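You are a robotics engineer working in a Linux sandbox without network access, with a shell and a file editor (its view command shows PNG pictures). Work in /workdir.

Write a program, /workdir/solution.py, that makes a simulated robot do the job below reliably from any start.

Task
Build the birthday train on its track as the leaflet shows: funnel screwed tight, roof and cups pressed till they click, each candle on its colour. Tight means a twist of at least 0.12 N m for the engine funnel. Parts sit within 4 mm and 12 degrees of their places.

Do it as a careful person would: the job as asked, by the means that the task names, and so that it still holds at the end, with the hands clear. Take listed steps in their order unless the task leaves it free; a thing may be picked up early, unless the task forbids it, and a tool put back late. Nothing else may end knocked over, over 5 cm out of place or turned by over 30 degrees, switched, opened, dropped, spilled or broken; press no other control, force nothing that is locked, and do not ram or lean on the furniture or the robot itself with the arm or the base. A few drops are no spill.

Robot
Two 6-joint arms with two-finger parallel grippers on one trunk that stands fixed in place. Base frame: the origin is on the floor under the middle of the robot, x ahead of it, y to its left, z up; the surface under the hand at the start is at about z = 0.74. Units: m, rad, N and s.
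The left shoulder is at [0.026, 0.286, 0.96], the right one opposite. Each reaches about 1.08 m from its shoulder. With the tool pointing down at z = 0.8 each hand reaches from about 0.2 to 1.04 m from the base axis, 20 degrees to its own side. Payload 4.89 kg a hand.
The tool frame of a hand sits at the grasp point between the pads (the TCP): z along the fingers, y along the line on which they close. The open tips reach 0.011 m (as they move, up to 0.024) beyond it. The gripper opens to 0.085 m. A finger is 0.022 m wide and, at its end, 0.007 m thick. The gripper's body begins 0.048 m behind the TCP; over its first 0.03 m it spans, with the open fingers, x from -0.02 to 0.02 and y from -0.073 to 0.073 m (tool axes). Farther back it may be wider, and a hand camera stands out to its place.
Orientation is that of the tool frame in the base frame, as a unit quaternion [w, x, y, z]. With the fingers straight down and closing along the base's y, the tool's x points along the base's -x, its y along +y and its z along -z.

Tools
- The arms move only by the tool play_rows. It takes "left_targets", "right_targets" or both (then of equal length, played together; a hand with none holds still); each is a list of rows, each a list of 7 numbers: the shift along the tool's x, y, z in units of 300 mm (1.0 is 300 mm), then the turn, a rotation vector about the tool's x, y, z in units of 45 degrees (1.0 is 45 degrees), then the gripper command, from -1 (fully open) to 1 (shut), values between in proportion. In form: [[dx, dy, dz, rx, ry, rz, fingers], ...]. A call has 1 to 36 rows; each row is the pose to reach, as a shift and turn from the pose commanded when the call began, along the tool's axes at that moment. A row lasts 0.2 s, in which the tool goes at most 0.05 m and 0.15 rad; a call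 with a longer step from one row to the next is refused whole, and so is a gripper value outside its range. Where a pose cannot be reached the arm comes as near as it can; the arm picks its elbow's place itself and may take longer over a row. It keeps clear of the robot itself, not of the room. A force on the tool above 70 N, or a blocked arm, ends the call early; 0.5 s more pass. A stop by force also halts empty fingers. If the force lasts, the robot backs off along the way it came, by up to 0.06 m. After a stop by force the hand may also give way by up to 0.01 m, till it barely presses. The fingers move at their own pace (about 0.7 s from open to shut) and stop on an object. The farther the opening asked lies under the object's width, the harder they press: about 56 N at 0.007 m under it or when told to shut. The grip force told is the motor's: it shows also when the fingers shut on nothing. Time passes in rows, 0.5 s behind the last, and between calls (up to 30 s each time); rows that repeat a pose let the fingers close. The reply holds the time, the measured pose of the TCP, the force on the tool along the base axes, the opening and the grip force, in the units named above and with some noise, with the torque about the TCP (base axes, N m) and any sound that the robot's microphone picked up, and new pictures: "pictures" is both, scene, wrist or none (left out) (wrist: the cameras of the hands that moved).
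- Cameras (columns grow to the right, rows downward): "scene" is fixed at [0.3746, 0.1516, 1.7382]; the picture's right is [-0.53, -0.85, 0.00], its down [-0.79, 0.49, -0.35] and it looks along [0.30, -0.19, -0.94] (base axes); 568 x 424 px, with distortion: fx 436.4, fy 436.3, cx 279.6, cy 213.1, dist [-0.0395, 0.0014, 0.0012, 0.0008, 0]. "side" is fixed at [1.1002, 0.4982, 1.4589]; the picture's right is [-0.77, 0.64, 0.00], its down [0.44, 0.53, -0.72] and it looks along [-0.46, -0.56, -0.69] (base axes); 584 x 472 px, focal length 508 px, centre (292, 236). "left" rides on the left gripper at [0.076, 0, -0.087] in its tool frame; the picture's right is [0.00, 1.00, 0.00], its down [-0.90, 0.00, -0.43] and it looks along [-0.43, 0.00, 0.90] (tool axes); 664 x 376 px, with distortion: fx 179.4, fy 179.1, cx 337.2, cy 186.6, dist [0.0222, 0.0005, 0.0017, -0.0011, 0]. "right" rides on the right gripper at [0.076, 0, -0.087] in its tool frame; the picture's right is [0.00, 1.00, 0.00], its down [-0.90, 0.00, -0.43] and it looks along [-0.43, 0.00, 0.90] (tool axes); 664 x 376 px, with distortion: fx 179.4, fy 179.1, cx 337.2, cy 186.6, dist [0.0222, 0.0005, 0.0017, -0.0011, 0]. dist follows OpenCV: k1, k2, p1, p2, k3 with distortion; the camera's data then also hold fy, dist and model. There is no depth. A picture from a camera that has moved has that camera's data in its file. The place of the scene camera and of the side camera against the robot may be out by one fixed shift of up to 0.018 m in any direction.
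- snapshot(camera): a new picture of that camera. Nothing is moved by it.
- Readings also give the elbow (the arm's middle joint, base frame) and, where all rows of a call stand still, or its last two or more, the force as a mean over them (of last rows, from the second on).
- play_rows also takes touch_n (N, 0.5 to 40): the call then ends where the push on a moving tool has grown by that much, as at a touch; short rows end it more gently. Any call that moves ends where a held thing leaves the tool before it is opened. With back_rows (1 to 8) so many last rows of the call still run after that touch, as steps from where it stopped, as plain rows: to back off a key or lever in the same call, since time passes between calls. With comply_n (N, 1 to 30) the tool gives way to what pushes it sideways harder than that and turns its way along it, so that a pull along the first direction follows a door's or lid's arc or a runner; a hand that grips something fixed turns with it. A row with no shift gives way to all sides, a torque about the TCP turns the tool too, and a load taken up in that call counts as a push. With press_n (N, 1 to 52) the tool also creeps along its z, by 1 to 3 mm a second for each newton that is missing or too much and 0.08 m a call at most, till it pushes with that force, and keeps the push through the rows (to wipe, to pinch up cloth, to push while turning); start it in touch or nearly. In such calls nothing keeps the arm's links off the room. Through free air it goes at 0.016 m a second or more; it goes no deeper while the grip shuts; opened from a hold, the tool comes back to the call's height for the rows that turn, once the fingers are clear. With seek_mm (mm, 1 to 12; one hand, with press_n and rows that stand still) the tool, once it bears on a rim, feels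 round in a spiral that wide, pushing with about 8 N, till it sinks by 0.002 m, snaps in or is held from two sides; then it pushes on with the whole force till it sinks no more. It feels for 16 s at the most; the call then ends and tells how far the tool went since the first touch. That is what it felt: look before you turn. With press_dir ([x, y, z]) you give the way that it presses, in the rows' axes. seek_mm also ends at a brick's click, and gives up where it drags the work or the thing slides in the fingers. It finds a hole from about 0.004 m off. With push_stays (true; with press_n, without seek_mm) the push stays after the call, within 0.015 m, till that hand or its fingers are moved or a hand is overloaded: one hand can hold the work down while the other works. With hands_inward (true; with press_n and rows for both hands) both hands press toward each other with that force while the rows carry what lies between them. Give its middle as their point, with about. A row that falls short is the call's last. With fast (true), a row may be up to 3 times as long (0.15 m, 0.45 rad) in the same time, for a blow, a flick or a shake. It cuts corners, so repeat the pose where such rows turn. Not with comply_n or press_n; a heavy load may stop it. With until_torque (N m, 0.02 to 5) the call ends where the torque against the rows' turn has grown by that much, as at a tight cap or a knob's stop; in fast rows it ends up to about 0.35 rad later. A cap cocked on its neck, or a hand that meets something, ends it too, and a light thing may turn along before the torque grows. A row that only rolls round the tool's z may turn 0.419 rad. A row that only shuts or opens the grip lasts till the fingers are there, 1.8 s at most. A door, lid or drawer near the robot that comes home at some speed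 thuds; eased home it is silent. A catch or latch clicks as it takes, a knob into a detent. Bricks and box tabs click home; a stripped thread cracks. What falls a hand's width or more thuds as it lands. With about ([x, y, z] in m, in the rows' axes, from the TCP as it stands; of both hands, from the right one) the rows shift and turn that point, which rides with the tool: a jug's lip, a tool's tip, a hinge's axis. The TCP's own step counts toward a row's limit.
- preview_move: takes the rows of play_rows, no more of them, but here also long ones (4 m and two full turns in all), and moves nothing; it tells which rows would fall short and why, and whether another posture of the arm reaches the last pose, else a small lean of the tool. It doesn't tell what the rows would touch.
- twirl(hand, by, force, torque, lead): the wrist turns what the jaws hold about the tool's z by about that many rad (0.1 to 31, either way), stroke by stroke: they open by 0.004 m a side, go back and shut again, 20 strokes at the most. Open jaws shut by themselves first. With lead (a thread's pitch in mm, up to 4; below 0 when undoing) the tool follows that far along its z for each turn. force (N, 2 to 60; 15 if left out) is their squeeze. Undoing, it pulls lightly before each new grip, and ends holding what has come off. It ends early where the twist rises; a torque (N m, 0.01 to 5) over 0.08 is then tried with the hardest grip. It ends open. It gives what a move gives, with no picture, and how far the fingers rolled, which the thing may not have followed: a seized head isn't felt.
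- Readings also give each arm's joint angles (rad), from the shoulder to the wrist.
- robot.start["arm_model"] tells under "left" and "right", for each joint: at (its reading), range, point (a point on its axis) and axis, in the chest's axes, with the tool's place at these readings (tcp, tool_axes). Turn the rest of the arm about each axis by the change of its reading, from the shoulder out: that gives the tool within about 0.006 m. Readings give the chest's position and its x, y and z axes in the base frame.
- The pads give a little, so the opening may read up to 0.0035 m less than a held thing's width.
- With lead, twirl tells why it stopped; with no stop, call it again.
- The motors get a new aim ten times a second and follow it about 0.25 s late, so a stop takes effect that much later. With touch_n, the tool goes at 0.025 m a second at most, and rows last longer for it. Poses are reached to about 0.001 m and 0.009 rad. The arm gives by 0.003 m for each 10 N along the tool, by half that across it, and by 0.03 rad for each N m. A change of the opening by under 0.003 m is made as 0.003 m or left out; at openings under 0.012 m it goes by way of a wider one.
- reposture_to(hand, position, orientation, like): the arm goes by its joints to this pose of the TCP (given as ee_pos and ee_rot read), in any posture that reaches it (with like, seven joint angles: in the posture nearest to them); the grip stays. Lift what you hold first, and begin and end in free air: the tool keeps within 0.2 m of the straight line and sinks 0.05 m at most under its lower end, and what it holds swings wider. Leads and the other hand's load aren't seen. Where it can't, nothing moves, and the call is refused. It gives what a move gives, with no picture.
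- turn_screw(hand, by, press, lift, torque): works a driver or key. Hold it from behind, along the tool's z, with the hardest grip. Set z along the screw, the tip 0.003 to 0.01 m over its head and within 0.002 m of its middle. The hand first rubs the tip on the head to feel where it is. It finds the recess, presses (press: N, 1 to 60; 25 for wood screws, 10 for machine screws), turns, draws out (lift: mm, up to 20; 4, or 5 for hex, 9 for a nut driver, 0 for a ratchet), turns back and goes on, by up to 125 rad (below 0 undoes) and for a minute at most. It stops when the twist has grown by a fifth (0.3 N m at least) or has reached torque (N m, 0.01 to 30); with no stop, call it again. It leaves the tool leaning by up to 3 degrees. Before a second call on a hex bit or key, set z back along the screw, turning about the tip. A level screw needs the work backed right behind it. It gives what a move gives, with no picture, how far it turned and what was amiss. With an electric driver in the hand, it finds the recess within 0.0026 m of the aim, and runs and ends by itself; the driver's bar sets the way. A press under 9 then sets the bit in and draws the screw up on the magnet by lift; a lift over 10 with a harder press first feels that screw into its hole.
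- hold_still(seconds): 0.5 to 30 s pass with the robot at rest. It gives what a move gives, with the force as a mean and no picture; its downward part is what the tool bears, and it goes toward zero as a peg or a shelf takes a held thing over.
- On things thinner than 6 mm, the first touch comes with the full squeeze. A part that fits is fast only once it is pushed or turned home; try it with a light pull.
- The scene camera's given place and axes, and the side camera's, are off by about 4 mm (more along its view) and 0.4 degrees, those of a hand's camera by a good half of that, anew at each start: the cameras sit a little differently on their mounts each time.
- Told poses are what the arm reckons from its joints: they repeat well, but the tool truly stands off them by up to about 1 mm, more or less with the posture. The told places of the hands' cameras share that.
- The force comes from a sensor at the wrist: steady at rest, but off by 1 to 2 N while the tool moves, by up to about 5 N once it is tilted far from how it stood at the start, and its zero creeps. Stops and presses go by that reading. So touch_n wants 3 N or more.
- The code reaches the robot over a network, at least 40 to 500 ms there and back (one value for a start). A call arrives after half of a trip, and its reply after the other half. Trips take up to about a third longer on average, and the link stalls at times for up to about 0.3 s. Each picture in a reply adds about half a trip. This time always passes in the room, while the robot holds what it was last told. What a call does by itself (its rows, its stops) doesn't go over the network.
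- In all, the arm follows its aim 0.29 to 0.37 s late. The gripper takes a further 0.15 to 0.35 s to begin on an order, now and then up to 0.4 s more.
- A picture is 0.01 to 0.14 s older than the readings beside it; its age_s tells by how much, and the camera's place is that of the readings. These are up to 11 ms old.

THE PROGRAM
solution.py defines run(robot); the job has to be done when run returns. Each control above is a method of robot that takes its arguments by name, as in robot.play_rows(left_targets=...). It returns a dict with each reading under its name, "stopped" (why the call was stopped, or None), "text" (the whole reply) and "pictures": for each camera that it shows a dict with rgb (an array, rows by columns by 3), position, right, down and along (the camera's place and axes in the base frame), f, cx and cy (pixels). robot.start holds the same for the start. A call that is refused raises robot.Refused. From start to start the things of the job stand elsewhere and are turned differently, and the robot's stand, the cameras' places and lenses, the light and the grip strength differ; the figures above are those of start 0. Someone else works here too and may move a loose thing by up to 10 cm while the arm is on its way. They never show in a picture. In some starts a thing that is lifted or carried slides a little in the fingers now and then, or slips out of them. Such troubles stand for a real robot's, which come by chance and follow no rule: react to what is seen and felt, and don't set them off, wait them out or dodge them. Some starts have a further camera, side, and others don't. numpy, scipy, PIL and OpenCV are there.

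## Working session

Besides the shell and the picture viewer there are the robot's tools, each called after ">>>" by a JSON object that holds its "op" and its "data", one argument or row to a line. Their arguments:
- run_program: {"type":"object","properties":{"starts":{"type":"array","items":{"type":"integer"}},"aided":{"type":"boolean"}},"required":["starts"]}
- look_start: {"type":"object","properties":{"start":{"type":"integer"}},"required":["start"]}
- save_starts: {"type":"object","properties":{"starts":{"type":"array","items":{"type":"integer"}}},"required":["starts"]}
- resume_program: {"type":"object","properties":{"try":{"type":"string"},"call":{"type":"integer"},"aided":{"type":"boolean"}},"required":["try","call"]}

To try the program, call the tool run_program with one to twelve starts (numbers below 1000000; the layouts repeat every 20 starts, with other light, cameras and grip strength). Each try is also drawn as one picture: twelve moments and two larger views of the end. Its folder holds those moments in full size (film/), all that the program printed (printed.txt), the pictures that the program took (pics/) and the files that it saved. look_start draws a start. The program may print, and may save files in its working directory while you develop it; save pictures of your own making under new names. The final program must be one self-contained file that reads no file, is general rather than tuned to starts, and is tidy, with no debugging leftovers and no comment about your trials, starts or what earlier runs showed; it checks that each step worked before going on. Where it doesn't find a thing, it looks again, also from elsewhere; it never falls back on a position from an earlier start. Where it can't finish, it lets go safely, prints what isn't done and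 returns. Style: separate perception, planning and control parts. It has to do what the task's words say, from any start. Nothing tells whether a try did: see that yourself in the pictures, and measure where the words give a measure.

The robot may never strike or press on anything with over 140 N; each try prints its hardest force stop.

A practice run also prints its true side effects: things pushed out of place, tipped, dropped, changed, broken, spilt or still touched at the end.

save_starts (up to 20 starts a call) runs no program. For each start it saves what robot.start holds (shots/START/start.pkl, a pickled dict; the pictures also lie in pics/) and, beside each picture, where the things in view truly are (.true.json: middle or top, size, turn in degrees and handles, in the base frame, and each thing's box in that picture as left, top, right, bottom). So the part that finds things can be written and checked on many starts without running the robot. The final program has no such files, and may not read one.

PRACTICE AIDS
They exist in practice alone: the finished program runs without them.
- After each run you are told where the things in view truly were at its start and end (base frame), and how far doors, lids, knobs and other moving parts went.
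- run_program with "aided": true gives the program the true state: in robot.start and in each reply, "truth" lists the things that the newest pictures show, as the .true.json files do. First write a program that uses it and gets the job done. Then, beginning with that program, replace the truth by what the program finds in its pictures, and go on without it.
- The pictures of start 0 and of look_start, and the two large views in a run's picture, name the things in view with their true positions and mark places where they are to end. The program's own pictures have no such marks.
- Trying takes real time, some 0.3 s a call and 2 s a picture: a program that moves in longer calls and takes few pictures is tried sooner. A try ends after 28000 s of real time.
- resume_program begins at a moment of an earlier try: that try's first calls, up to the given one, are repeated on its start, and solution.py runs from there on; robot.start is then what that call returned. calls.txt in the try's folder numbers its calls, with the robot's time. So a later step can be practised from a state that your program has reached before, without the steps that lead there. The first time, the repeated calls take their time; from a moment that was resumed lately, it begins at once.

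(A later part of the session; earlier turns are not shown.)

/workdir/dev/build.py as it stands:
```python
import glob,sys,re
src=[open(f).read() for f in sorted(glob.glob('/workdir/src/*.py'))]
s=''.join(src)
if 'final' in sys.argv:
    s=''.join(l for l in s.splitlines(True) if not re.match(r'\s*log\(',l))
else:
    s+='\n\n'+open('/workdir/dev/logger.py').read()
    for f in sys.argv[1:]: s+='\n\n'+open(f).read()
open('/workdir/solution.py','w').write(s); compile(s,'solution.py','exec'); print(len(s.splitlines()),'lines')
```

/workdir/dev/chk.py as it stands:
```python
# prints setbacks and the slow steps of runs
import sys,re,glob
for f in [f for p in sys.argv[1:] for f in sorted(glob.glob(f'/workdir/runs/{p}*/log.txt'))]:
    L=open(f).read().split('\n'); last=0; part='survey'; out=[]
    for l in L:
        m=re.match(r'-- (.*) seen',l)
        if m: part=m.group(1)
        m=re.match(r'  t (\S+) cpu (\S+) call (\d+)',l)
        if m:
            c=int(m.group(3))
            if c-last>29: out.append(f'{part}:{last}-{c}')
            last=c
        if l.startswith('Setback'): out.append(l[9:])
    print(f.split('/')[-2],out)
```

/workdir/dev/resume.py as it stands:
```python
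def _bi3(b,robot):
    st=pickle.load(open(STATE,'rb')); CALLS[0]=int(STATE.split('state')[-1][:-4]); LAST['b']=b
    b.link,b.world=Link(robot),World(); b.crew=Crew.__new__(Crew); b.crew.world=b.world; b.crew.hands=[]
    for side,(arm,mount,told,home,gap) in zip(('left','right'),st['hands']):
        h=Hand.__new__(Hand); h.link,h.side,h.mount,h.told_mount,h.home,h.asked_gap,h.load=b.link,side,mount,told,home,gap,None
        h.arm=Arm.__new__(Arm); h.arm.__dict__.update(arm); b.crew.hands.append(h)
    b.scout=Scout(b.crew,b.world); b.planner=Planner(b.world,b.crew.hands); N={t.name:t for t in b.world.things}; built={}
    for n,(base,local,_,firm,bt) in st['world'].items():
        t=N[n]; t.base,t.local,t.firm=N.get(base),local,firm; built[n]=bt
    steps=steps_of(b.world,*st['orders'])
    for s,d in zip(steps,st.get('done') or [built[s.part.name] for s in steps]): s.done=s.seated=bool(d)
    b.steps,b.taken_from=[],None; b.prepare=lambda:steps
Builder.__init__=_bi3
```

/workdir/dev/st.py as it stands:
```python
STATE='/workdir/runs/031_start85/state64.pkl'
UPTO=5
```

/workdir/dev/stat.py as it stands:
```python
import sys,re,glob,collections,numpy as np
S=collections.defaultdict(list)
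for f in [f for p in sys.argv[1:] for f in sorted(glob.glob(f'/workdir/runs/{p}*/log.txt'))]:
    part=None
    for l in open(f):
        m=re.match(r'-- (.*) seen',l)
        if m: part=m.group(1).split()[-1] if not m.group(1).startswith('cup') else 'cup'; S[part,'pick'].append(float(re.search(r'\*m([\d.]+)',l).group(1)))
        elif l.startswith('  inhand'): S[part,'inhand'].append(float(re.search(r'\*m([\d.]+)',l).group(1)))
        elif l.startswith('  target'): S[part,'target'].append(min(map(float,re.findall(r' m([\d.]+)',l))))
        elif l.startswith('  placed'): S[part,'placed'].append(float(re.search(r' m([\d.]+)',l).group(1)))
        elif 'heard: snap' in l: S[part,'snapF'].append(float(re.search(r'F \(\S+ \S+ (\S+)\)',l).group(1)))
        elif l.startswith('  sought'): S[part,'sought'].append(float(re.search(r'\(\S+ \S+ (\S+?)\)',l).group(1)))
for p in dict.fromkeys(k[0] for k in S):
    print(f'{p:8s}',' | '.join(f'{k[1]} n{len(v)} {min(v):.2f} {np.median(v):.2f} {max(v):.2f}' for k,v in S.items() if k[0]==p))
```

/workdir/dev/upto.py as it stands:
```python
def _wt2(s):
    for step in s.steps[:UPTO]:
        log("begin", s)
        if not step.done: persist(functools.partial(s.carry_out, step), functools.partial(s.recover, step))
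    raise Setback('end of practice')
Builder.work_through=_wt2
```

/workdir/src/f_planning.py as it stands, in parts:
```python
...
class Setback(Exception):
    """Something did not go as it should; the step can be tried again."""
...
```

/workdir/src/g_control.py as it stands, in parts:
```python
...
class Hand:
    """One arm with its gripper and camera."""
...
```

```bash
cd /workdir; cat > dev/inj.py <<'E'
_tw=Hand.twirl; _n=[0]
def _tw2(s,*a):
    r=_tw(s,*a); _n[0]+=1
    if _n[0] in (1,4):
        LAST['b'].steps[3].screwed+=r[0]; raise Setback('practice: twirl broken off')
    return r
Hand.twirl=_tw2
E
sed -i 's/UPTO=5/UPTO=4/' dev/st.py; python dev/build.py dev/st.py dev/resume.py dev/upto.py dev/inj.py
```

```text
2513 lines
```

>>> {"op": "resume_program", "data": {
  "try": "031_start85",
  "call": 64
}}

```text
start 85: the program ran to its end; ended at 387 s after 43 calls; force stops 0; side effects: none; picture: runs/037_start85/film.png
truly, at the start (base frame, m): train track middle [0.788, -0.082, 0.759], turned -87.0 degrees; engine chassis middle [0.565, 0.09, 0.774], turned -166.0 degrees; engine boiler middle [0.714, 0.229, 0.758], turned 110.0 degrees; engine cab middle [0.673, 0.022, 0.76], turned -7.0 degrees; train wagon middle [0.67, -0.143, 0.754], turned -89.0 degrees; birthday candle middle [0.761, -0.463, 0.78], turned -111.0 degrees; train wagon middle [0.469, -0.172, 0.754], turned -89.0 degrees; birthday candle middle [0.683, -0.433, 0.78], turned -111.0 degrees; train wagon middle [0.666, -0.313, 0.754], turned -83.0 degrees; birthday candle middle [0.801, -0.477, 0.78], turned -111.0 degrees; train wagon middle [0.594, -0.017, 0.754], turned -79.0 degrees; birthday candle middle [0.722, -0.448, 0.78], turned -111.0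 degrees; sun figure middle [0.966, 0.271, 0.791], turned -129.0 degrees; number figure middle [0.926, 0.22, 0.791], turned -129.0 degrees; engine funnel middle [0.503, -0.094, 0.754], turned 99.0 degrees; cab roof middle [0.753, 0.352, 0.747], turned -172.0 degrees
truly, at the end (base frame, m): train track middle [0.787, -0.082, 0.759], turned -87.0 degrees; engine chassis middle [0.763, 0.081, 0.785], turned -86.0 degrees; engine boiler middle [0.762, 0.1, 0.791], turned -86.0 degrees; engine cab middle [0.766, 0.049, 0.793], turned 4.0 degrees; train wagon middle [0.67, -0.143, 0.754], turned -89.0 degrees; birthday candle middle [0.761, -0.463, 0.78], turned -111.0 degrees; train wagon middle [0.469, -0.172, 0.754], turned -89.0 degrees; birthday candle middle [0.683, -0.433, 0.78], turned -111.0 degrees; train wagon middle [0.666, -0.313, 0.754], turned -83.0 degrees; birthday candle middle [0.801, -0.477, 0.78], turned -111.0 degrees; train wagon middle [0.594, -0.017, 0.754], turned -79.0 degrees; birthday candle middle [0.722, -0.448, 0.78], turned -111.0 degrees; sun figure middle [0.966, 0.271, 0.791], turned -129.0 degrees; number figure middle [0.926, 0.22, 0.791], turned -129.0 degrees; engine funnel middle [0.762, 0.103, 0.817], turned 105.0 degrees; cab roof middle [0.753, 0.352, 0.747], turned -172.0 degrees
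Setback: practice: twirl broken off
Setback: practice: twirl broken off
Giving up: end of practice
Not done: roof, pink wagon, teal wagon, yellow wagon, purple wagon, cup 1, cup 2, cup 3, cup 4, pink candle, teal candle, yellow candle, purple candle, number, sun
```

```bash
cd /workdir; grep -v "final\|spot" runs/037*/log.txt | cut -c1-220
```

```text
  t 192.5 cpu 1 call 64
-- funnel seen True m0.87 *m0.88(0.20 -0.25 -0.06)(0.01 0.06 -0.70) (0.502 -0.095 0.740)
  grip left y tilt 0 gap 26.0 F (-0.8 -0.8 0.0) N 53.0 
  inhand *m0.68(-0.03 -0.04 -0.04)(0.02 0.00 0.00) m0.68(-0.05 -0.04 0.01)(0.02 -0.01 0.00) m0.68(0.06 -0.05 -0.14)(0.03 0.29 0.00) gap 26.0
  target True m0.71(-0.71 0.55 -0.20)(0.17 -0.12 0.58)
  felt (0.12 0.18 1.49)(-0.03 0.15 0.14) F (-0.8 0.2 0.1) M [-0.04, -0.16, 0.0] gap 26.0 stopped in row 12 (left hand): touch
Setback: practice: twirl broken off
  SETBACK call 76 t 240.4 [('left', None, '(0.762 0.102 0.846)', 0.0379, 0.0379), ('right', None, '(0.420 -0.519 1.070)', 0.0852, 0.085)] fingers rolled: 5.201 | strokes: 3
  placed funnel m0.91  (1.18 0.30 0.34)(0.98 -1.52 0.16) 
-- funnel seen True *m0.81(0.02 0.04 0.45)(0.03 -0.01 -0.47) m0.78 (0.762 0.102 0.805)
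  grip left y tilt 0 gap 26.0 F (-1.8 -0.3 0.8) N 43.1 
  twirled (-0.20 0.00 -0.50)(0.42 -0.20 -118.22) F (-0.7 0.0 -0.5) M [-0.02, -0.1, 0.01] gap 37.9 fingers rolled: 5.201 | strokes: 3
  twirled (0.90 -0.60 -1.60)(-0.60 -0.02 -56.12) F (-1.2 0.3 -0.8) M [-0.05, -0.18, 0.02] gap 37.9 fingers rolled: 5.201 | strokes: 3
Setback: practice: twirl broken off
  SETBACK call 92 t 343.5 [('left', None, '(0.761 0.102 0.845)', 0.0379, 0.0379), ('right', None, '(0.420 -0.519 1.070)', 0.0852, 0.085)] fingers rolled: 3.456 | strokes: 4 | stopped: the twist at the wrist rose to the t
  placed funnel m0.88  (1.26 0.31 -1.36)(1.49 -1.66 -0.18) 
-- funnel seen True *m0.79(-0.29 0.23 -1.03)(-0.00 0.01 -0.05) m0.78 (0.761 0.102 0.803)
  grip left y tilt 0 gap 25.6 F (-0.5 0.1 -0.5) N 53.2 
  twirled (-0.10 0.30 0.30)(0.15 0.22 -7.50) F (-0.3 -0.1 -0.8) M [0.01, -0.05, 0.0] gap 37.9 fingers rolled: 0.017 | strokes: 2 | stopped: the twist at the wrist rose to the torque asked for
Giving up: end of practice
Not done: roof, pink wagon, teal wagon, yellow wagon, purple wagon, cup 1, cup 2, cup 3, cup 4, pink candle, teal candle, yellow candle, purple candle, number, sun
```

```bash
cd /workdir; python dev/chk.py 031 2>&1 | grep -v start85 | cut -c1-200 | head -40; python dev/stat.py 031 2>&1 | cut -c1-200 | head -50; python dev/build.py
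```

```text
031_start80 []
031_start81 ['the chassis slipped out of the fingers', 'the yellow wagon slipped out of the fingers']
031_start82 ['the boiler slipped out of the fingers']
031_start83 []
031_start84 ['the cup 1 is not where it was', 'cup 1:150-186']
031_start86 []
031_start87 []
031_start88 ['number:288-334']
031_start89 []
031_start90 []
031_start91 []
chassis  pick n13 0.74 0.83 0.87 | inhand n12 0.71 0.83 0.90 | target n12 0.74 0.85 0.95 | placed n12 0.68 0.77 0.81
cab      pick n12 0.81 0.91 0.99 | inhand n12 0.68 0.88 0.92 | target n12 0.70 0.79 0.87 | placed n12 0.74 0.84 0.89
boiler   pick n13 0.67 0.81 0.88 | inhand n12 0.69 0.72 0.80 | target n12 0.63 0.77 0.86 | placed n12 0.43 0.69 0.79
funnel   pick n15 0.76 0.86 0.90 | inhand n19 0.45 0.70 0.90 | target n18 0.01 0.63 0.78 | placed n4 0.00 0.46 0.93
roof     pick n12 0.53 0.89 0.93 | inhand n11 0.76 0.79 0.86 | target n11 0.47 0.71 0.76 | placed n11 0.52 0.73 0.81 | snapF n11 11.30 18.90 20.80
wagon    pick n45 0.78 0.85 0.93 | inhand n45 0.56 0.78 0.88 | target n45 0.44 0.81 0.93 | placed n44 0.67 0.78 0.95
cup      pick n47 0.44 0.80 0.92 | inhand n44 0.68 0.77 0.84 | target n44 0.62 0.85 0.96 | placed n44 0.55 0.67 0.84 | snapF n44 17.50 29.05 46.90 | sought n1 1.08 1.08 1.08
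candle   pick n44 0.60 0.80 0.93 | inhand n44 0.48 0.71 0.86 | target n44 0.70 0.80 0.91 | placed n44 0.44 0.72 0.86
number   pick n12 0.64 0.72 0.90 | inhand n12 0.29 0.67 0.90 | target n11 0.66 0.76 0.79 | placed n12 0.59 0.89 0.94 | sought n7 -0.78 20.49 20.60
sun      pick n11 0.86 0.91 0.95 | inhand n11 0.37 0.70 0.80 | target n11 0.66 0.75 0.85 | placed n13 0.55 0.94 0.98 | sought n4 0.96 6.19 13.06
2477 lines
```

```bash
cd /workdir; grep -v "spot" runs/031_start88/log.txt | sed -n '/-- number/,/final/p' | cut -c1-180; grep -v spot runs/031_start84/log.txt | sed -n '/-- cup 1/,/-- cup 2/p' | cut -c1-200
```

```text
-- number seen True *m0.75(-0.39 0.90 0.24)(-0.02 0.04 0.24) m0.75 m0.58 (0.976 0.219 0.746)
  grip left y tilt 30 gap 8.1 F (-0.8 -1.4 -0.2) N 60.0 
  inhand *m0.36(0.29 0.00 0.19)(0.00 0.07 0.00) gap 8.1
  target True m0.79(-0.73 -0.13 0.25)(-0.04 0.19 0.17)
  felt (-0.28 -0.25 20.70)(0.02 -0.13 -0.08) F (-0.7 -1.5 1.1) M [0.16, -0.1, 0.07] gap 8.1 stopped in row 7 (left hand): touch
  felt (-0.38 -0.15 20.70)(0.02 -0.13 -0.08) F (-0.6 -1.4 1.6) M [0.16, -0.07, 0.05] gap 8.1 stopped in row 3 (left hand): touch
  sought (-0.38 0.15 20.60)(-0.14 -0.18 -0.24) F (-1.9 -0.7 7.5) M [0.09, -0.04, 0.06] gap 8.1 
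  felt (-0.18 0.15 20.60)(-0.19 0.05 0.29) F (-0.7 -1.6 1.5) M [0.19, -0.08, 0.06] gap 8.1 stopped in row 3 (left hand): touch
  felt (0.32 0.04 20.50)(-0.14 0.02 -0.12) F (-1.4 -1.4 1.3) M [0.17, -0.13, 0.11] gap 8.1 stopped in row 7 (left hand): touch
  felt (0.22 0.14 20.50)(-0.22 -0.06 -0.10) F (-1.0 -1.5 1.7) M [0.18, -0.1, 0.1] gap 8.1 stopped in row 3 (left hand): touch
  sought (0.42 0.14 20.50)(-0.22 0.03 0.21) F (-1.9 -1.7 7.1) M [0.08, -0.1, 0.11] gap 8.1 
  felt (0.52 0.14 20.50)(-0.22 0.03 0.21) F (-0.8 -1.7 1.5) M [0.23, -0.06, 0.07] gap 8.1 stopped in row 3 (left hand): touch
  felt (0.32 0.25 20.59)(-0.22 0.07 0.37) F (-0.8 -1.6 0.8) M [0.12, -0.09, 0.06] gap 8.1 stopped in row 7 (left hand): touch
  felt (0.32 0.25 20.59)(-0.22 0.07 0.37) F (-0.7 -1.9 0.9) M [0.17, -0.09, 0.06] gap 8.1 stopped in row 3 (left hand): touch
  sought (0.32 0.65 20.49)(-0.39 0.16 0.09) F (-1.8 -1.1 8.7) M [0.12, 0.03, 0.04] gap 8.1 
  felt (0.62 0.55 20.49)(-0.37 0.14 0.01) F (-0.5 -2.1 1.3) M [0.22, -0.05, 0.03] gap 8.1 stopped in row 3 (left hand): touch
  felt (0.51 -0.05 20.80)(0.22 -0.09 0.07) F (-0.6 -1.8 1.5) M [0.21, -0.05, 0.05] gap 8.1 stopped in row 7 (left hand): touch
  felt (0.51 0.05 20.80)(0.30 -0.01 0.05) F (-0.5 -2.0 1.5) M [0.22, -0.02, 0.04] gap 8.1 stopped in row 3 (left hand): touch
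  sought (0.31 0.75 20.60)(-0.04 -0.19 0.02) F (-1.6 -1.3 7.7) M [0.17, 0.03, 0.03] gap 8.1 
  felt (0.31 1.05 20.50)(-0.29 -0.13 -0.08) F (-0.7 -1.6 1.6) M [0.17, -0.05, 0.06] gap 8.1 stopped in row 3 (left hand): touch
  felt (-0.08 0.05 19.40)(-0.19 -0.19 0.02) F (-1.0 -1.8 -0.5) M [0.19, -0.09, 0.07] gap 8.1 stopped in row 7 (left hand): touch
  felt (-0.08 0.25 6.90)(-0.29 -0.29 -0.04) F (-0.8 -1.7 1.5) M [0.22, -0.07, 0.06] gap 8.1 stopped in row 8 (left hand): touch
  felt (0.12 -0.05 6.90)(-0.04 -0.04 -0.02) F (-0.4 -1.9 1.2) M [0.21, 0.0, 0.03] gap 8.1 stopped in row 3 (left hand): touch
  sought (0.12 0.05 6.90)(-0.04 -0.19 0.02) F (-1.3 -1.5 7.7) M [0.25, 0.09, 0.02] gap 8.1 
  felt (0.12 0.05 6.90)(-0.04 -0.04 -0.02) F (0.0 -1.6 1.3) M [0.16, 0.01, 0.01] gap 8.1 stopped in row 3 (left hand): touch
  placed number m0.89  (-1.18 0.06 0.58)(0.33 -0.03 -0.42) 
  t 795.6 cpu 77 call 334
-- sun seen True *m0.92(0.43 0.15 -0.21)(-0.03 0.00 0.08) m0.91 (0.954 0.285 0.746)
  grip left y tilt 10 gap 8.1 F (-0.3 -0.3 0.6) N 59.9 
  inhand *m0.37(0.01 -0.18 -0.00)(0.04 0.02 -0.13) gap 8.1
  target True m0.73(0.13 0.70 0.34)(-0.06 0.19 0.03)
  felt (0.22 0.24 4.16)(0.12 0.09 0.14) F (-0.1 0.1 1.8) M [-0.04, -0.06, 0.03] gap 8.1 stopped in row 14 (left hand): touch
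  felt (0.22 0.34 4.16)(0.12 0.05 -0.34) F (-0.2 -0.6 1.3) M [0.05, -0.1, 0.04] gap 8.1 stopped in row 4 (left hand): touch
  sought (0.32 0.44 4.06)(0.04 0.13 -0.35) F (-1.7 0.2 8.2) M [-0.02, -0.02, 0.03] gap 8.1 
  felt (0.42 0.34 4.16)(0.12 0.05 -0.34) F (-0.7 -0.9 1.9) M [0.02, -0.1, 0.04] gap 8.1 stopped in row 4 (left hand): touch
  placed sun m0.93  (-0.30 -1.07 0.11)(-0.32 -0.04 0.44) 
  final chassis m0.68  (1.49 0.35 -0.65)(0.34 -0.17 0.70) (63.6 0.6)
-- cup 1 seen False m0.48 *m0.48(0.86 -5.55 -3.22)(-11.97 -2.13 -1.29) m0.00 (0.687 0.002 0.741)
Setback: the cup 1 is not where it was
  SETBACK call 153 t 456.9 [('left', None, '(0.687 0.002 0.799)', 0.0452, 0.045), ('right', None, '(0.419 -0.518 1.070)', 0.0553, 0.055)] 
  anyhow cup 1 5 1.85/0.87 up1.00 1.84/0.86 up1.00 1.75/0.87 up1.00 1.73/0.86 up1.00 1.44/0.66 up-0.70 (0.735 0.030 0.750) cpu 67
-- cup 1 seen True *m0.75(0.22 0.13 1.06)(-0.01 -0.14 -0.49) m0.75 (0.735 0.030 0.741)
  grip left y tilt 0 gap 26.7 F (0.9 -0.8 0.9) N 51.9 
  inhand *m0.74(0.17 -0.08 -0.01)(-0.01 -0.07 0.00) m0.78(0.03 -0.08 0.37)(-0.00 -0.00 -0.00) m0.73(0.11 -0.09 -0.25)(-0.01 -1.16 0.00) gap 26.5
  target True m0.83(0.27 0.39 -0.65)(-0.00 -0.19 -0.17)
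  felt (-0.02 -0.13 1.27)(-0.04 -0.00 -0.30) F (1.0 0.3 1.4) M [-0.05, 0.09, 0.01] gap 26.5 stopped in row 13 (left hand): touch
  placed cup 1 m0.75  (0.01 0.35 0.50)(0.58 1.33 0.01) 
  felt (-0.16 -0.29 1.59)(-0.00 0.11 0.01) F (0.6 0.1 1.3) M [-0.04, 0.04, 0.01] gap 0.0 stopped in row 5 (left hand): touch
  pressed (0.34 -0.49 1.49)(0.00 0.00 0.01) F (-1.9 1.3 12.1) M [0.03, 0.2, 0.01] gap 0.0 
  pressed (0.34 -0.19 1.29)(-0.11 -0.23 0.01) F (-2.1 0.0 19.9) M [-0.03, 0.15, 0.0] gap 0.0 
  pressed (0.24 -0.09 1.09)(-0.11 -0.23 0.01) F (-4.5 0.5 28.8) M [-0.03, 0.24, 0.01] gap 0.0 
  pressed (-0.16 -0.29 -0.01)(-0.22 -0.46 0.01) F (-3.2 0.6 35.9) M [-0.06, 0.35, 0.0] gap 0.0 heard: snap
  t 540.2 cpu 71 call 186
-- cup 2 seen True m0.87 *m0.87(-0.80 -0.38 0.55)(-0.05 -0.09 -1.22) (0.662 -0.240 0.741)
```

>>> {"op": "run_program", "data": {
  "starts": [92,93,94,95,96,97,98,99,100,101,102,103]
}}

```text
start 92: the program ran to its end; ended at 793 s after 326 calls; force stops 0; side effects: none; picture: runs/038_start92/film.png
truly, at the start (base frame, m): train track middle [0.796, -0.133, 0.759], turned -90.0 degrees; engine chassis middle [0.615, 0.003, 0.774], turned -86.0 degrees; engine boiler middle [0.639, 0.169, 0.758], turned -65.0 degrees; engine cab middle [0.936, 0.183, 0.76], turned -162.0 degrees; train wagon middle [0.671, -0.151, 0.754], turned -87.0 degrees; birthday candle middle [0.822, -0.483, 0.78], turned -116.0 degrees; train wagon middle [0.512, -0.102, 0.754], turned 156.0 degrees; birthday candle middle [0.746, -0.446, 0.78], turned -116.0 degrees; train wagon middle [0.42, -0.338, 0.754], turned 136.0 degrees; birthday candle middle [0.86, -0.501, 0.78], turned -116.0 degrees; train wagon middle [0.431, 0.112, 0.754], turned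 -59.0 degrees; birthday candle middle [0.784, -0.465, 0.78], turned -116.0 degrees; sun figure middle [0.763, 0.26, 0.791], turned -128.0 degrees; number figure middle [0.723, 0.209, 0.791], turned -128.0 degrees; engine funnel middle [0.545, 0.061, 0.754], turned 8.0 degrees; cab roof middle [0.561, 0.232, 0.747], turned -143.0 degrees
truly, at the end (base frame, m): train track middle [0.796, -0.133, 0.759], turned -90.0 degrees; engine chassis middle [0.779, 0.03, 0.785], turned -89.0 degrees; engine boiler middle [0.779, 0.049, 0.791], turned -89.0 degrees; engine cab middle [0.78, -0.002, 0.793], turned -180.0 degrees; train wagon middle [0.779, -0.072, 0.765], turned -90.0 degrees; birthday candle middle [0.779, -0.072, 0.807], turned -90.0 degrees; train wagon middle [0.78, -0.153, 0.765], turned -90.0 degrees; birthday candle middle [0.781, -0.153, 0.807], turned -105.0 degrees; train wagon middle [0.779, -0.233, 0.765], turned -90.0 degrees; birthday candle middle [0.779, -0.234, 0.807], turned -97.0 degrees; train wagon middle [0.78, -0.312, 0.765], turned -89.0 degrees; birthday candle middle [0.779, -0.313, 0.807], turned -113.0 degrees; sun figure middle [0.834, -0.02, 0.797], turned 90.0 degrees; number figure middle [0.835, -0.204, 0.797], turned -90.0 degrees; engine funnel middle [0.779, 0.052, 0.817], turned 0.0 degrees; cab roof middle [0.78, -0.002, 0.821], turned -180.0 degrees
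Done: the train is built

start 93: the program ran to its end; ended at 501 s after 178 calls; force stops 0; side effects: none; picture: runs/038_start93/film.png
truly, at the start (base frame, m): train track middle [0.749, -0.01, 0.759], turned -89.0 degrees; engine chassis middle [0.425, 0.289, 0.774], turned 89.0 degrees; engine boiler middle [0.668, 0.376, 0.758], turned 28.0 degrees; engine cab middle [0.677, 0.306, 0.76], turned 71.0 degrees; train wagon middle [0.48, -0.188, 0.754], turned -89.0 degrees; birthday candle middle [0.743, -0.326, 0.78], turned -92.0 degrees; train wagon middle [0.545, 0.025, 0.754], turned -10.0 degrees; birthday candle middle [0.659, -0.323, 0.78], turned -92.0 degrees; train wagon middle [0.621, -0.171, 0.754], turned -126.0 degrees; birthday candle middle [0.785, -0.328, 0.78], turned -92.0 degrees; train wagon middle [0.552, 0.254, 0.754], turned -29.0 degrees; birthday candle middle [0.701, -0.325, 0.78], turned -92.0 degrees; sun figure middle [0.755, 0.403, 0.791], turned -72.0 degrees; number figure middle [0.775, 0.341, 0.791], turned -72.0 degrees; engine funnel middle [0.636, 0.233, 0.754], turned -179.0 degrees; cab roof middle [0.58, 0.423, 0.747], turned -160.0 degrees
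truly, at the end (base frame, m): train track middle [0.749, -0.01, 0.759], turned -89.0 degrees; engine chassis middle [0.425, 0.289, 0.774], turned 89.0 degrees; engine boiler middle [0.668, 0.376, 0.758], turned 28.0 degrees; engine cab middle [0.677, 0.306, 0.76], turned 71.0 degrees; train wagon middle [0.48, -0.188, 0.754], turned -89.0 degrees; birthday candle middle [0.743, -0.326, 0.78], turned -92.0 degrees; train wagon middle [0.545, 0.025, 0.754], turned -10.0 degrees; birthday candle middle [0.659, -0.323, 0.78], turned -92.0 degrees; train wagon middle [0.621, -0.171, 0.754], turned -126.0 degrees; birthday candle middle [0.785, -0.328, 0.78], turned -92.0 degrees; train wagon middle [0.552, 0.254, 0.754], turned -29.0 degrees; birthday candle middle [0.701, -0.325, 0.78], turned -92.0 degrees; sun figure middle [0.755, 0.403, 0.791], turned -72.0 degrees; number figure middle [0.775, 0.341, 0.791], turned -72.0 degrees; engine funnel middle [0.636, 0.233, 0.754], turned -179.0 degrees; cab roof middle [0.58, 0.423, 0.747], turned -160.0 degrees
Setback: the leaflet cannot be read
Setback: the leaflet cannot be read
Setback: the leaflet cannot be read
Setback: the leaflet cannot be read
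Setback: the leaflet cannot be read
Setback: the leaflet cannot be read
Setback: the leaflet cannot be read
Setback: the leaflet cannot be read
Giving up: too many setbacks
Not done: the whole train

start 94: the program ran to its end; ended at 926 s after 353 calls; force stops 0; side effects: none; picture: runs/038_start94/film.png
truly, at the start (base frame, m): train track middle [0.89, -0.158, 0.759], turned -91.0 degrees; engine chassis middle [0.792, 0.357, 0.774], turned -130.0 degrees; engine boiler middle [0.564, 0.181, 0.758], turned -106.0 degrees; engine cab middle [0.648, 0.194, 0.76], turned 108.0 degrees; train wagon middle [1.082, -0.406, 0.754], turned 21.0 degrees; birthday candle middle [0.811, -0.446, 0.78], turned -91.0 degrees; train wagon middle [0.584, -0.08, 0.754], turned -4.0 degrees; birthday candle middle [0.727, -0.445, 0.78], turned -91.0 degrees; train wagon middle [0.676, -0.273, 0.754], turned -84.0 degrees; birthday candle middle [0.853, -0.446, 0.78], turned -91.0 degrees; train wagon middle [0.721, -0.02, 0.754], turned 10.0 degrees; birthday candle middle [0.769, -0.445, 0.78], turned -91.0 degrees; sun figure middle [0.909, 0.21, 0.791], turned -77.0 degrees; number figure middle [0.924, 0.147, 0.791], turned -77.0 degrees; engine funnel middle [0.772, 0.171, 0.754], turned 47.0 degrees; cab roof middle [0.897, 0.305, 0.747], turned -97.0 degrees
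truly, at the end (base frame, m): train track middle [0.89, -0.158, 0.759], turned -91.0 degrees; engine chassis middle [0.876, 0.006, 0.785], turned -90.0 degrees; engine boiler middle [0.876, 0.026, 0.791], turned -90.0 degrees; engine cab middle [0.876, -0.025, 0.793], turned -180.0 degrees; train wagon middle [0.875, -0.096, 0.765], turned -90.0 degrees; birthday candle middle [0.874, -0.096, 0.807], turned -61.0 degrees; train wagon middle [0.873, -0.176, 0.765], turned -91.0 degrees; birthday candle middle [0.873, -0.176, 0.807], turned -67.0 degrees; train wagon middle [0.873, -0.255, 0.765], turned -90.0 degrees; birthday candle middle [0.872, -0.255, 0.807], turned -82.0 degrees; train wagon middle [0.872, -0.335, 0.765], turned -91.0 degrees; birthday candle middle [0.873, -0.336, 0.807], turned -76.0 degrees; sun figure middle [0.93, -0.045, 0.797], turned -91.0 degrees; number figure middle [0.928, -0.23, 0.797], turned -91.0 degrees; engine funnel middle [0.876, 0.028, 0.817], turned 21.0 degrees; cab roof middle [0.876, -0.026, 0.821], turned 0.0 degrees
Done: the train is built

start 95: the program ran to its end; ended at 852 s after 338 calls; force stops 0; side effects: none; picture: runs/038_start95/film.png
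truly, at the start (base frame, m): train track middle [0.746, -0.133, 0.759], turned -90.0 degrees; engine chassis middle [0.572, 0.32, 0.774], turned 131.0 degrees; engine boiler middle [0.5, 0.081, 0.758], turned 165.0 degrees; engine cab middle [0.541, -0.001, 0.76], turned 114.0 degrees; train wagon middle [0.48, -0.211, 0.754], turned 122.0 degrees; birthday candle middle [0.692, -0.437, 0.78], turned -70.0 degrees; train wagon middle [0.627, 0.161, 0.754], turned 91.0 degrees; birthday candle middle [0.614, -0.466, 0.78], turned -70.0 degrees; train wagon middle [0.594, -0.314, 0.754], turned 102.0 degrees; birthday candle middle [0.732, -0.423, 0.78], turned -70.0 degrees; train wagon middle [0.636, -0.113, 0.754], turned 74.0 degrees; birthday candle middle [0.653, -0.452, 0.78], turned -70.0 degrees; sun figure middle [0.726, 0.25, 0.791], turned -105.0 degrees; number figure middle [0.709, 0.187, 0.791], turned -105.0 degrees; engine funnel middle [0.541, 0.179, 0.754], turned 35.0 degrees; cab roof middle [0.475, -0.08, 0.747], turned -55.0 degrees
truly, at the end (base frame, m): train track middle [0.746, -0.133, 0.759], turned -90.0 degrees; engine chassis middle [0.73, 0.031, 0.785], turned -89.0 degrees; engine boiler middle [0.731, 0.05, 0.791], turned -90.0 degrees; engine cab middle [0.731, 0.0, 0.793], turned 91.0 degrees; train wagon middle [0.729, -0.07, 0.765], turned -91.0 degrees; birthday candle middle [0.729, -0.07, 0.807], turned -44.0 degrees; train wagon middle [0.729, -0.151, 0.765], turned -90.0 degrees; birthday candle middle [0.729, -0.151, 0.807], turned -30.0 degrees; train wagon middle [0.729, -0.231, 0.765], turned -90.0 degrees; birthday candle middle [0.729, -0.231, 0.807], turned -62.0 degrees; train wagon middle [0.73, -0.312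, 0.765], turned -89.0 degrees; birthday candle middle [0.729, -0.312, 0.807], turned -59.0 degrees; sun figure middle [0.785, -0.019, 0.797], turned 90.0 degrees; number figure middle [0.785, -0.204, 0.797], turned -90.0 degrees; engine funnel middle [0.73, 0.053, 0.817], turned 4.0 degrees; cab roof middle [0.731, -0.001, 0.821], turned -89.0 degrees
Done: the train is built

start 96: the program ran to its end; ended at 828 s after 333 calls; force stops 0; side effects: none; picture: runs/038_start96/film.png
truly, at the start (base frame, m): train track middle [0.763, -0.055, 0.759], turned -91.0 degrees; engine chassis middle [0.642, 0.191, 0.774], turned -83.0 degrees; engine boiler middle [0.594, 0.357, 0.758], turned 174.0 degrees; engine cab middle [0.703, 0.337, 0.76], turned 152.0 degrees; train wagon middle [0.65, -0.053, 0.754], turned -105.0 degrees; birthday candle middle [0.819, -0.376, 0.78], turned -83.0 degrees; train wagon middle [0.51, -0.135, 0.754], turned -66.0 degrees; birthday candle middle [0.736, -0.386, 0.78], turned -83.0 degrees; train wagon middle [0.779, -0.51, 0.754], turned 6.0 degrees; birthday candle middle [0.861, -0.371, 0.78], turned -83.0 degrees; train wagon middle [0.419, 0.11, 0.754], turned -148.0 degrees; birthday candle middle [0.778, -0.381, 0.78], turned -83.0 degrees; sun figure middle [0.886, 0.314, 0.791], turned -126.0 degrees; number figure middle [0.848, 0.261, 0.791], turned -126.0 degrees; engine funnel middle [0.724, 0.274, 0.754], turned -25.0 degrees; cab roof middle [0.476, 0.239, 0.747], turned 93.0 degrees
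truly, at the end (base frame, m): train track middle [0.763, -0.055, 0.759], turned -91.0 degrees; engine chassis middle [0.751, 0.109, 0.785], turned -91.0 degrees; engine boiler middle [0.751, 0.129, 0.791], turned -91.0 degrees; engine cab middle [0.75, 0.077, 0.793], turned 180.0 degrees; train wagon middle [0.748, 0.007, 0.765], turned -91.0 degrees; birthday candle middle [0.748, 0.007, 0.807], turned -46.0 degrees; train wagon middle [0.748, -0.073, 0.765], turned -91.0 degrees; birthday candle middle [0.748, -0.073, 0.807], turned -62.0 degrees; train wagon middle [0.745, -0.153, 0.765], turned -92.0 degrees; birthday candle middle [0.744, -0.154, 0.807], turned -65.0 degrees; train wagon middle [0.743, -0.232, 0.765], turned -91.0 degrees; birthday candle middle [0.743, -0.232, 0.807], turned -80.0 degrees; sun figure middle [0.805, 0.058, 0.797], turned 89.0 degrees; number figure middle [0.8, -0.127, 0.797], turned -91.0 degrees; engine funnel middle [0.751, 0.131, 0.817], turned -61.0 degrees; cab roof middle [0.75, 0.077, 0.821], turned 88.0 degrees
Done: the train is built

start 97: the program ran to its end; ended at 922 s after 340 calls; force stops 0; side effects: none; picture: runs/038_start97/film.png
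truly, at the start (base frame, m): train track middle [0.787, -0.032, 0.759], turned -92.0 degrees; engine chassis middle [0.414, 0.062, 0.774], turned 143.0 degrees; engine boiler middle [0.992, 0.305, 0.758], turned 46.0 degrees; engine cab middle [0.592, 0.35, 0.76], turned -141.0 degrees; train wagon middle [0.669, -0.074, 0.754], turned -85.0 degrees; birthday candle middle [0.744, -0.363, 0.78], turned -87.0 degrees; train wagon middle [0.623, 0.059, 0.754], turned 28.0 degrees; birthday candle middle [0.661, -0.367, 0.78], turned -87.0 degrees; train wagon middle [0.631, -0.456, 0.754], turned 18.0 degrees; birthday candle middle [0.786, -0.362, 0.78], turned -87.0 degrees; train wagon middle [0.682, 0.285, 0.754], turned -135.0 degrees; birthday candle middle [0.703, -0.365, 0.78], turned -87.0 degrees; sun figure middle [0.835, 0.371, 0.791], turned -91.0 degrees; number figure middle [0.834, 0.306, 0.791], turned -91.0 degrees; engine funnel middle [0.547, 0.154, 0.754], turned -79.0 degrees; cab roof middle [0.666, 0.191, 0.747], turned 18.0 degrees
truly, at the end (base frame, m): train track middle [0.787, -0.032, 0.759], turned -92.0 degrees; engine chassis middle [0.778, 0.131, 0.785], turned -91.0 degrees; engine boiler middle [0.778, 0.15, 0.791], turned -92.0 degrees; engine cab middle [0.777, 0.099, 0.793], turned 179.0 degrees; train wagon middle [0.774, 0.029, 0.765], turned -92.0 degrees; birthday candle middle [0.774, 0.029, 0.807], turned -57.0 degrees; train wagon middle [0.77, -0.051, 0.765], turned -92.0 degrees; birthday candle middle [0.77, -0.052, 0.807], turned -62.0 degrees; train wagon middle [0.766, -0.132, 0.765], turned -92.0 degrees; birthday candle middle [0.766, -0.132, 0.807], turned -71.0 degrees; train wagon middle [0.764, -0.212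, 0.765], turned -92.0 degrees; birthday candle middle [0.764, -0.212, 0.807], turned -63.0 degrees; sun figure middle [0.83, 0.079, 0.797], turned 88.0 degrees; number figure middle [0.824, -0.105, 0.797], turned -92.0 degrees; engine funnel middle [0.778, 0.153, 0.817], turned -137.0 degrees; cab roof middle [0.777, 0.099, 0.821], turned -1.0 degrees
Done: the train is built

start 98: the program ran to its end; ended at 1293 s after 421 calls; force stops 0; side effects: none; picture: runs/038_start98/film.png
truly, at the start (base frame, m): train track middle [0.789, -0.133, 0.759], turned -89.0 degrees; engine chassis middle [0.632, 0.223, 0.774], turned 153.0 degrees; engine boiler middle [0.487, 0.282, 0.758], turned 69.0 degrees; engine cab middle [0.982, 0.192, 0.76], turned 161.0 degrees; train wagon middle [0.496, 0.095, 0.754], turned -60.0 degrees; birthday candle middle [0.798, -0.424, 0.78], turned -88.0 degrees; train wagon middle [0.498, -0.13, 0.754], turned 66.0 degrees; birthday candle middle [0.714, -0.426, 0.78], turned -88.0 degrees; train wagon middle [0.465, -0.016, 0.754], turned 162.0 degrees; birthday candle middle [0.84, -0.423, 0.78], turned -88.0 degrees; train wagon middle [0.666, -0.12, 0.754], turned 64.0 degrees; birthday candle middle [0.756, -0.425, 0.78], turned -88.0 degrees; sun figure middle [0.775, 0.23, 0.791], turned -92.0 degrees; number figure middle [0.773, 0.166, 0.791], turned -92.0 degrees; engine funnel middle [0.978, 0.306, 0.754], turned 59.0 degrees; cab roof middle [0.862, 0.25, 0.747], turned -86.0 degrees
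truly, at the end (base frame, m): train track middle [0.79, -0.133, 0.759], turned -89.0 degrees; engine chassis middle [0.771, 0.029, 0.785], turned -88.0 degrees; engine boiler middle [0.771, 0.049, 0.791], turned -88.0 degrees; engine cab middle [0.773, -0.003, 0.793], turned -88.0 degrees; train wagon middle [0.773, -0.073, 0.765], turned -90.0 degrees; birthday candle middle [0.773, -0.073, 0.807], turned -60.0 degrees; train wagon middle [0.774, -0.154, 0.765], turned -89.0 degrees; birthday candle middle [0.773, -0.154, 0.807], turned -62.0 degrees; train wagon middle [0.775, -0.233, 0.765], turned -89.0 degrees; birthday candle middle [0.775, -0.234, 0.807], turned -88.0 degrees; train wagon middle [0.776, -0.313, 0.765], turned -89.0 degrees; birthday candle middle [0.775, -0.313, 0.807], turned -80.0 degrees; sun figure middle [0.827, -0.02, 0.797], turned -89.0 degrees; number figure middle [0.831, -0.205, 0.797], turned -89.0 degrees; engine funnel middle [0.771, 0.051, 0.817], turned -108.0 degrees; cab roof middle [0.773, -0.003, 0.821], turned -88.0 degrees
Setback: the teal wagon slipped out of the fingers
Done: the train is built

start 99: the program ran to its end; ended at 926 s after 362 calls; force stops 0; side effects: none; picture: runs/038_start99/film.png
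truly, at the start (base frame, m): train track middle [0.796, -0.033, 0.759], turned -90.0 degrees; engine chassis middle [0.416, 0.25, 0.774], turned -2.0 degrees; engine boiler middle [0.723, 0.337, 0.758], turned -152.0 degrees; engine cab middle [0.831, 0.436, 0.76], turned 59.0 degrees; train wagon middle [0.61, -0.068, 0.754], turned -66.0 degrees; birthday candle middle [0.828, -0.374, 0.78], turned -96.0 degrees; train wagon middle [0.527, -0.06, 0.754], turned -87.0 degrees; birthday candle middle [0.744, -0.365, 0.78], turned -96.0 degrees; train wagon middle [0.429, -0.117, 0.754], turned 42.0 degrees; birthday candle middle [0.87, -0.378, 0.78], turned -96.0 degrees; train wagon middle [0.482, 0.104, 0.754], turned 165.0 degrees; birthday candle middle [0.786, -0.369, 0.78], turned -96.0 degrees; sun figure middle [0.822, 0.323, 0.791], turned -96.0 degrees; number figure middle [0.815, 0.258, 0.791], turned -96.0 degrees; engine funnel middle [0.558, 0.372, 0.754], turned 81.0 degrees; cab roof middle [0.965, 0.362, 0.747], turned -72.0 degrees
truly, at the end (base frame, m): train track middle [0.796, -0.033, 0.759], turned -90.0 degrees; engine chassis middle [0.78, 0.131, 0.785], turned -90.0 degrees; engine boiler middle [0.78, 0.15, 0.791], turned -90.0 degrees; engine cab middle [0.781, 0.099, 0.793], turned 90.0 degrees; train wagon middle [0.78, 0.028, 0.765], turned -90.0 degrees; birthday candle middle [0.779, 0.028, 0.807], turned -76.0 degrees; train wagon middle [0.779, -0.053, 0.765], turned -89.0 degrees; birthday candle middle [0.779, -0.053, 0.807], turned -79.0 degrees; train wagon middle [0.78, -0.132, 0.765], turned -90.0 degrees; birthday candle middle [0.781, -0.132, 0.807], turned -75.0 degrees; train wagon middle [0.78, -0.212, 0.765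], turned -90.0 degrees; birthday candle middle [0.78, -0.212, 0.807], turned -90.0 degrees; sun figure middle [0.835, 0.08, 0.797], turned 90.0 degrees; number figure middle [0.835, -0.105, 0.797], turned -90.0 degrees; engine funnel middle [0.78, 0.153, 0.817], turned 42.0 degrees; cab roof middle [0.78, 0.099, 0.821], turned -90.0 degrees
Setback: the pink wagon slipped out of the fingers
Done: the train is built

start 100: the program ran to its end; ended at 877 s after 332 calls; force stops 0; side effects: none; picture: runs/038_start100/film.png
truly, at the start (base frame, m): train track middle [0.796, -0.083, 0.759], turned -90.0 degrees; engine chassis middle [0.678, 0.132, 0.774], turned -94.0 degrees; engine boiler middle [0.654, 0.27, 0.758], turned 8.0 degrees; engine cab middle [0.954, 0.198, 0.76], turned 92.0 degrees; train wagon middle [0.674, -0.013, 0.754], turned -90.0 degrees; birthday candle middle [0.732, -0.428, 0.78], turned -69.0 degrees; train wagon middle [0.537, 0.047, 0.754], turned 8.0 degrees; birthday candle middle [0.654, -0.458, 0.78], turned -69.0 degrees; train wagon middle [0.614, -0.282, 0.754], turned -38.0 degrees; birthday candle middle [0.772, -0.413, 0.78], turned -69.0 degrees; train wagon middle [0.4, 0.024, 0.754], turned -27.0 degrees; birthday candle middle [0.693, -0.443, 0.78], turned -69.0 degrees; sun figure middle [0.831, 0.306, 0.791], turned -74.0 degrees; number figure middle [0.849, 0.243, 0.791], turned -74.0 degrees; engine funnel middle [0.503, -0.171, 0.754], turned -68.0 degrees; cab roof middle [0.665, 0.345, 0.747], turned 149.0 degrees
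truly, at the end (base frame, m): train track middle [0.796, -0.083, 0.759], turned -90.0 degrees; engine chassis middle [0.78, 0.08, 0.785], turned -90.0 degrees; engine boiler middle [0.78, 0.1, 0.791], turned -90.0 degrees; engine cab middle [0.78, 0.048, 0.793], turned 180.0 degrees; train wagon middle [0.779, -0.022, 0.765], turned -90.0 degrees; birthday candle middle [0.778, -0.023, 0.807], turned -45.0 degrees; train wagon middle [0.779, -0.102, 0.765], turned -89.0 degrees; birthday candle middle [0.779, -0.103, 0.807], turned -44.0 degrees; train wagon middle [0.779, -0.182, 0.765], turned -90.0 degrees; birthday candle middle [0.779, -0.183, 0.807], turned -55.0 degrees; train wagon middle [0.779, -0.262, 0.765], turned -89.0 degrees; birthday candle middle [0.779, -0.262, 0.807], turned -60.0 degrees; sun figure middle [0.835, 0.03, 0.797], turned -90.0 degrees; number figure middle [0.835, -0.155, 0.797], turned -90.0 degrees; engine funnel middle [0.78, 0.102, 0.817], turned -68.0 degrees; cab roof middle [0.78, 0.048, 0.821], turned 180.0 degrees
Done: the train is built

start 101: the program ran to its end; ended at 845 s after 332 calls; force stops 0; side effects: none; picture: runs/038_start101/film.png
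truly, at the start (base frame, m): train track middle [0.747, -0.059, 0.759], turned -92.0 degrees; engine chassis middle [0.582, 0.35, 0.774], turned 98.0 degrees; engine boiler middle [0.81, 0.443, 0.758], turned -57.0 degrees; engine cab middle [0.647, 0.137, 0.76], turned -67.0 degrees; train wagon middle [0.582, -0.055, 0.754], turned 66.0 degrees; birthday candle middle [0.611, -0.379, 0.78], turned -86.0 degrees; train wagon middle [0.44, 0.125, 0.754], turned -47.0 degrees; birthday candle middle [0.527, -0.385, 0.78], turned -86.0 degrees; train wagon middle [0.637, -0.181, 0.754], turned -95.0 degrees; birthday candle middle [0.653, -0.377, 0.78], turned -86.0 degrees; train wagon middle [0.619, 0.065, 0.754], turned 1.0 degrees; birthday candle middle [0.569, -0.382, 0.78], turned -86.0 degrees; sun figure middle [0.786, 0.342, 0.791], turned -92.0 degrees; number figure middle [0.784, 0.277, 0.791], turned -92.0 degrees; engine funnel middle [0.408, -0.046, 0.754], turned 77.0 degrees; cab roof middle [0.409, 0.283, 0.747], turned 176.0 degrees
truly, at the end (base frame, m): train track middle [0.747, -0.059, 0.759], turned -92.0 degrees; engine chassis middle [0.736, 0.106, 0.785], turned -91.0 degrees; engine boiler middle [0.736, 0.125, 0.791], turned -91.0 degrees; engine cab middle [0.736, 0.074, 0.793], turned -90.0 degrees; train wagon middle [0.733, 0.003, 0.765], turned -92.0 degrees; birthday candle middle [0.733, 0.003, 0.807], turned -53.0 degrees; train wagon middle [0.73, -0.076, 0.765], turned -92.0 degrees; birthday candle middle [0.73, -0.076, 0.807], turned -61.0 degrees; train wagon middle [0.727, -0.156, 0.765], turned -91.0 degrees; birthday candle middle [0.727, -0.157, 0.807], turned -58.0 degrees; train wagon middle [0.726, -0.236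, 0.765], turned -91.0 degrees; birthday candle middle [0.726, -0.237, 0.807], turned -76.0 degrees; sun figure middle [0.789, 0.054, 0.797], turned 88.0 degrees; number figure middle [0.785, -0.131, 0.797], turned -92.0 degrees; engine funnel middle [0.736, 0.127, 0.817], turned 85.0 degrees; cab roof middle [0.736, 0.073, 0.821], turned 180.0 degrees
Done: the train is built

start 102: the program ran to its end; ended at 835 s after 343 calls; force stops 0; side effects: none; picture: runs/038_start102/film.png
truly, at the start (base frame, m): train track middle [0.746, -0.133, 0.759], turned -90.0 degrees; engine chassis middle [0.562, 0.135, 0.774], turned 28.0 degrees; engine boiler middle [0.839, 0.165, 0.758], turned 166.0 degrees; engine cab middle [0.668, 0.231, 0.76], turned -53.0 degrees; train wagon middle [0.454, -0.084, 0.754], turned -88.0 degrees; birthday candle middle [0.714, -0.501, 0.78], turned -91.0 degrees; train wagon middle [0.503, 0.029, 0.754], turned -162.0 degrees; birthday candle middle [0.63, -0.5, 0.78], turned -91.0 degrees; train wagon middle [0.565, -0.41, 0.754], turned -67.0 degrees; birthday candle middle [0.756, -0.502, 0.78], turned -91.0 degrees; train wagon middle [0.558, -0.205, 0.754], turned 79.0 degrees; birthday candle middle [0.672, -0.501, 0.78], turned -91.0 degrees; sun figure middle [0.74, 0.231, 0.791], turned -76.0 degrees; number figure middle [0.755, 0.168, 0.791], turned -76.0 degrees; engine funnel middle [0.672, 0.295, 0.754], turned -165.0 degrees; cab roof middle [0.544, 0.26, 0.747], turned 101.0 degrees
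truly, at the end (base frame, m): train track middle [0.746, -0.133, 0.759], turned -90.0 degrees; engine chassis middle [0.73, 0.03, 0.785], turned -91.0 degrees; engine boiler middle [0.731, 0.05, 0.791], turned -91.0 degrees; engine cab middle [0.73, -0.001, 0.793], turned -91.0 degrees; train wagon middle [0.729, -0.072, 0.765], turned -89.0 degrees; birthday candle middle [0.729, -0.072, 0.807], turned -61.0 degrees; train wagon middle [0.729, -0.152, 0.765], turned -90.0 degrees; birthday candle middle [0.729, -0.153, 0.807], turned -54.0 degrees; train wagon middle [0.729, -0.232, 0.765], turned -90.0 degrees; birthday candle middle [0.729, -0.233, 0.807], turned -74.0 degrees; train wagon middle [0.729, -0.312, 0.765], turned -90.0 degrees; birthday candle middle [0.73, -0.313, 0.807], turned -74.0 degrees; sun figure middle [0.786, -0.02, 0.797], turned -90.0 degrees; number figure middle [0.785, -0.204, 0.797], turned -90.0 degrees; engine funnel middle [0.73, 0.052, 0.817], turned 158.0 degrees; cab roof middle [0.73, -0.002, 0.821], turned 90.0 degrees
Done: the train is built

start 103: the program ran to its end; ended at 918 s after 338 calls; force stops 0; side effects: none; picture: runs/038_start103/film.png
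truly, at the start (base frame, m): train track middle [0.772, -0.082, 0.759], turned -91.0 degrees; engine chassis middle [0.664, 0.349, 0.774], turned 133.0 degrees; engine boiler middle [0.634, -0.073, 0.758], turned 5.0 degrees; engine cab middle [0.433, 0.051, 0.76], turned 146.0 degrees; train wagon middle [0.597, 0.091, 0.754], turned 70.0 degrees; birthday candle middle [0.75, -0.393, 0.78], turned -94.0 degrees; train wagon middle [0.531, -0.074, 0.754], turned 70.0 degrees; birthday candle middle [0.667, -0.387, 0.78], turned -94.0 degrees; train wagon middle [0.61, -0.19, 0.754], turned 10.0 degrees; birthday candle middle [0.792, -0.396, 0.78], turned -94.0 degrees; train wagon middle [0.627, 0.217, 0.754], turned 96.0 degrees; birthday candle middle [0.709, -0.39, 0.78], turned -94.0 degrees; sun figure middle [0.903, 0.175, 0.791], turned -60.0 degrees; number figure middle [0.936, 0.118, 0.791], turned -60.0 degrees; engine funnel middle [0.514, 0.112, 0.754], turned 151.0 degrees; cab roof middle [0.759, 0.229, 0.747], turned -131.0 degrees
truly, at the end (base frame, m): train track middle [0.772, -0.082, 0.759], turned -91.0 degrees; engine chassis middle [0.759, 0.082, 0.785], turned -90.0 degrees; engine boiler middle [0.76, 0.101, 0.791], turned -90.0 degrees; engine cab middle [0.759, 0.05, 0.793], turned 180.0 degrees; train wagon middle [0.757, -0.021, 0.765], turned -91.0 degrees; birthday candle middle [0.758, -0.021, 0.807], turned -64.0 degrees; train wagon middle [0.756, -0.102, 0.765], turned -91.0 degrees; birthday candle middle [0.755, -0.102, 0.807], turned -76.0 degrees; train wagon middle [0.755, -0.181, 0.765], turned -91.0 degrees; birthday candle middle [0.755, -0.181, 0.807], turned -76.0 degrees; train wagon middle [0.754, -0.262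, 0.765], turned -91.0 degrees; birthday candle middle [0.753, -0.262, 0.807], turned -91.0 degrees; sun figure middle [0.813, 0.03, 0.797], turned -91.0 degrees; number figure middle [0.809, -0.155, 0.797], turned -91.0 degrees; engine funnel middle [0.759, 0.103, 0.817], turned 137.0 degrees; cab roof middle [0.759, 0.049, 0.821], turned -90.0 degrees
Done: the train is built
```

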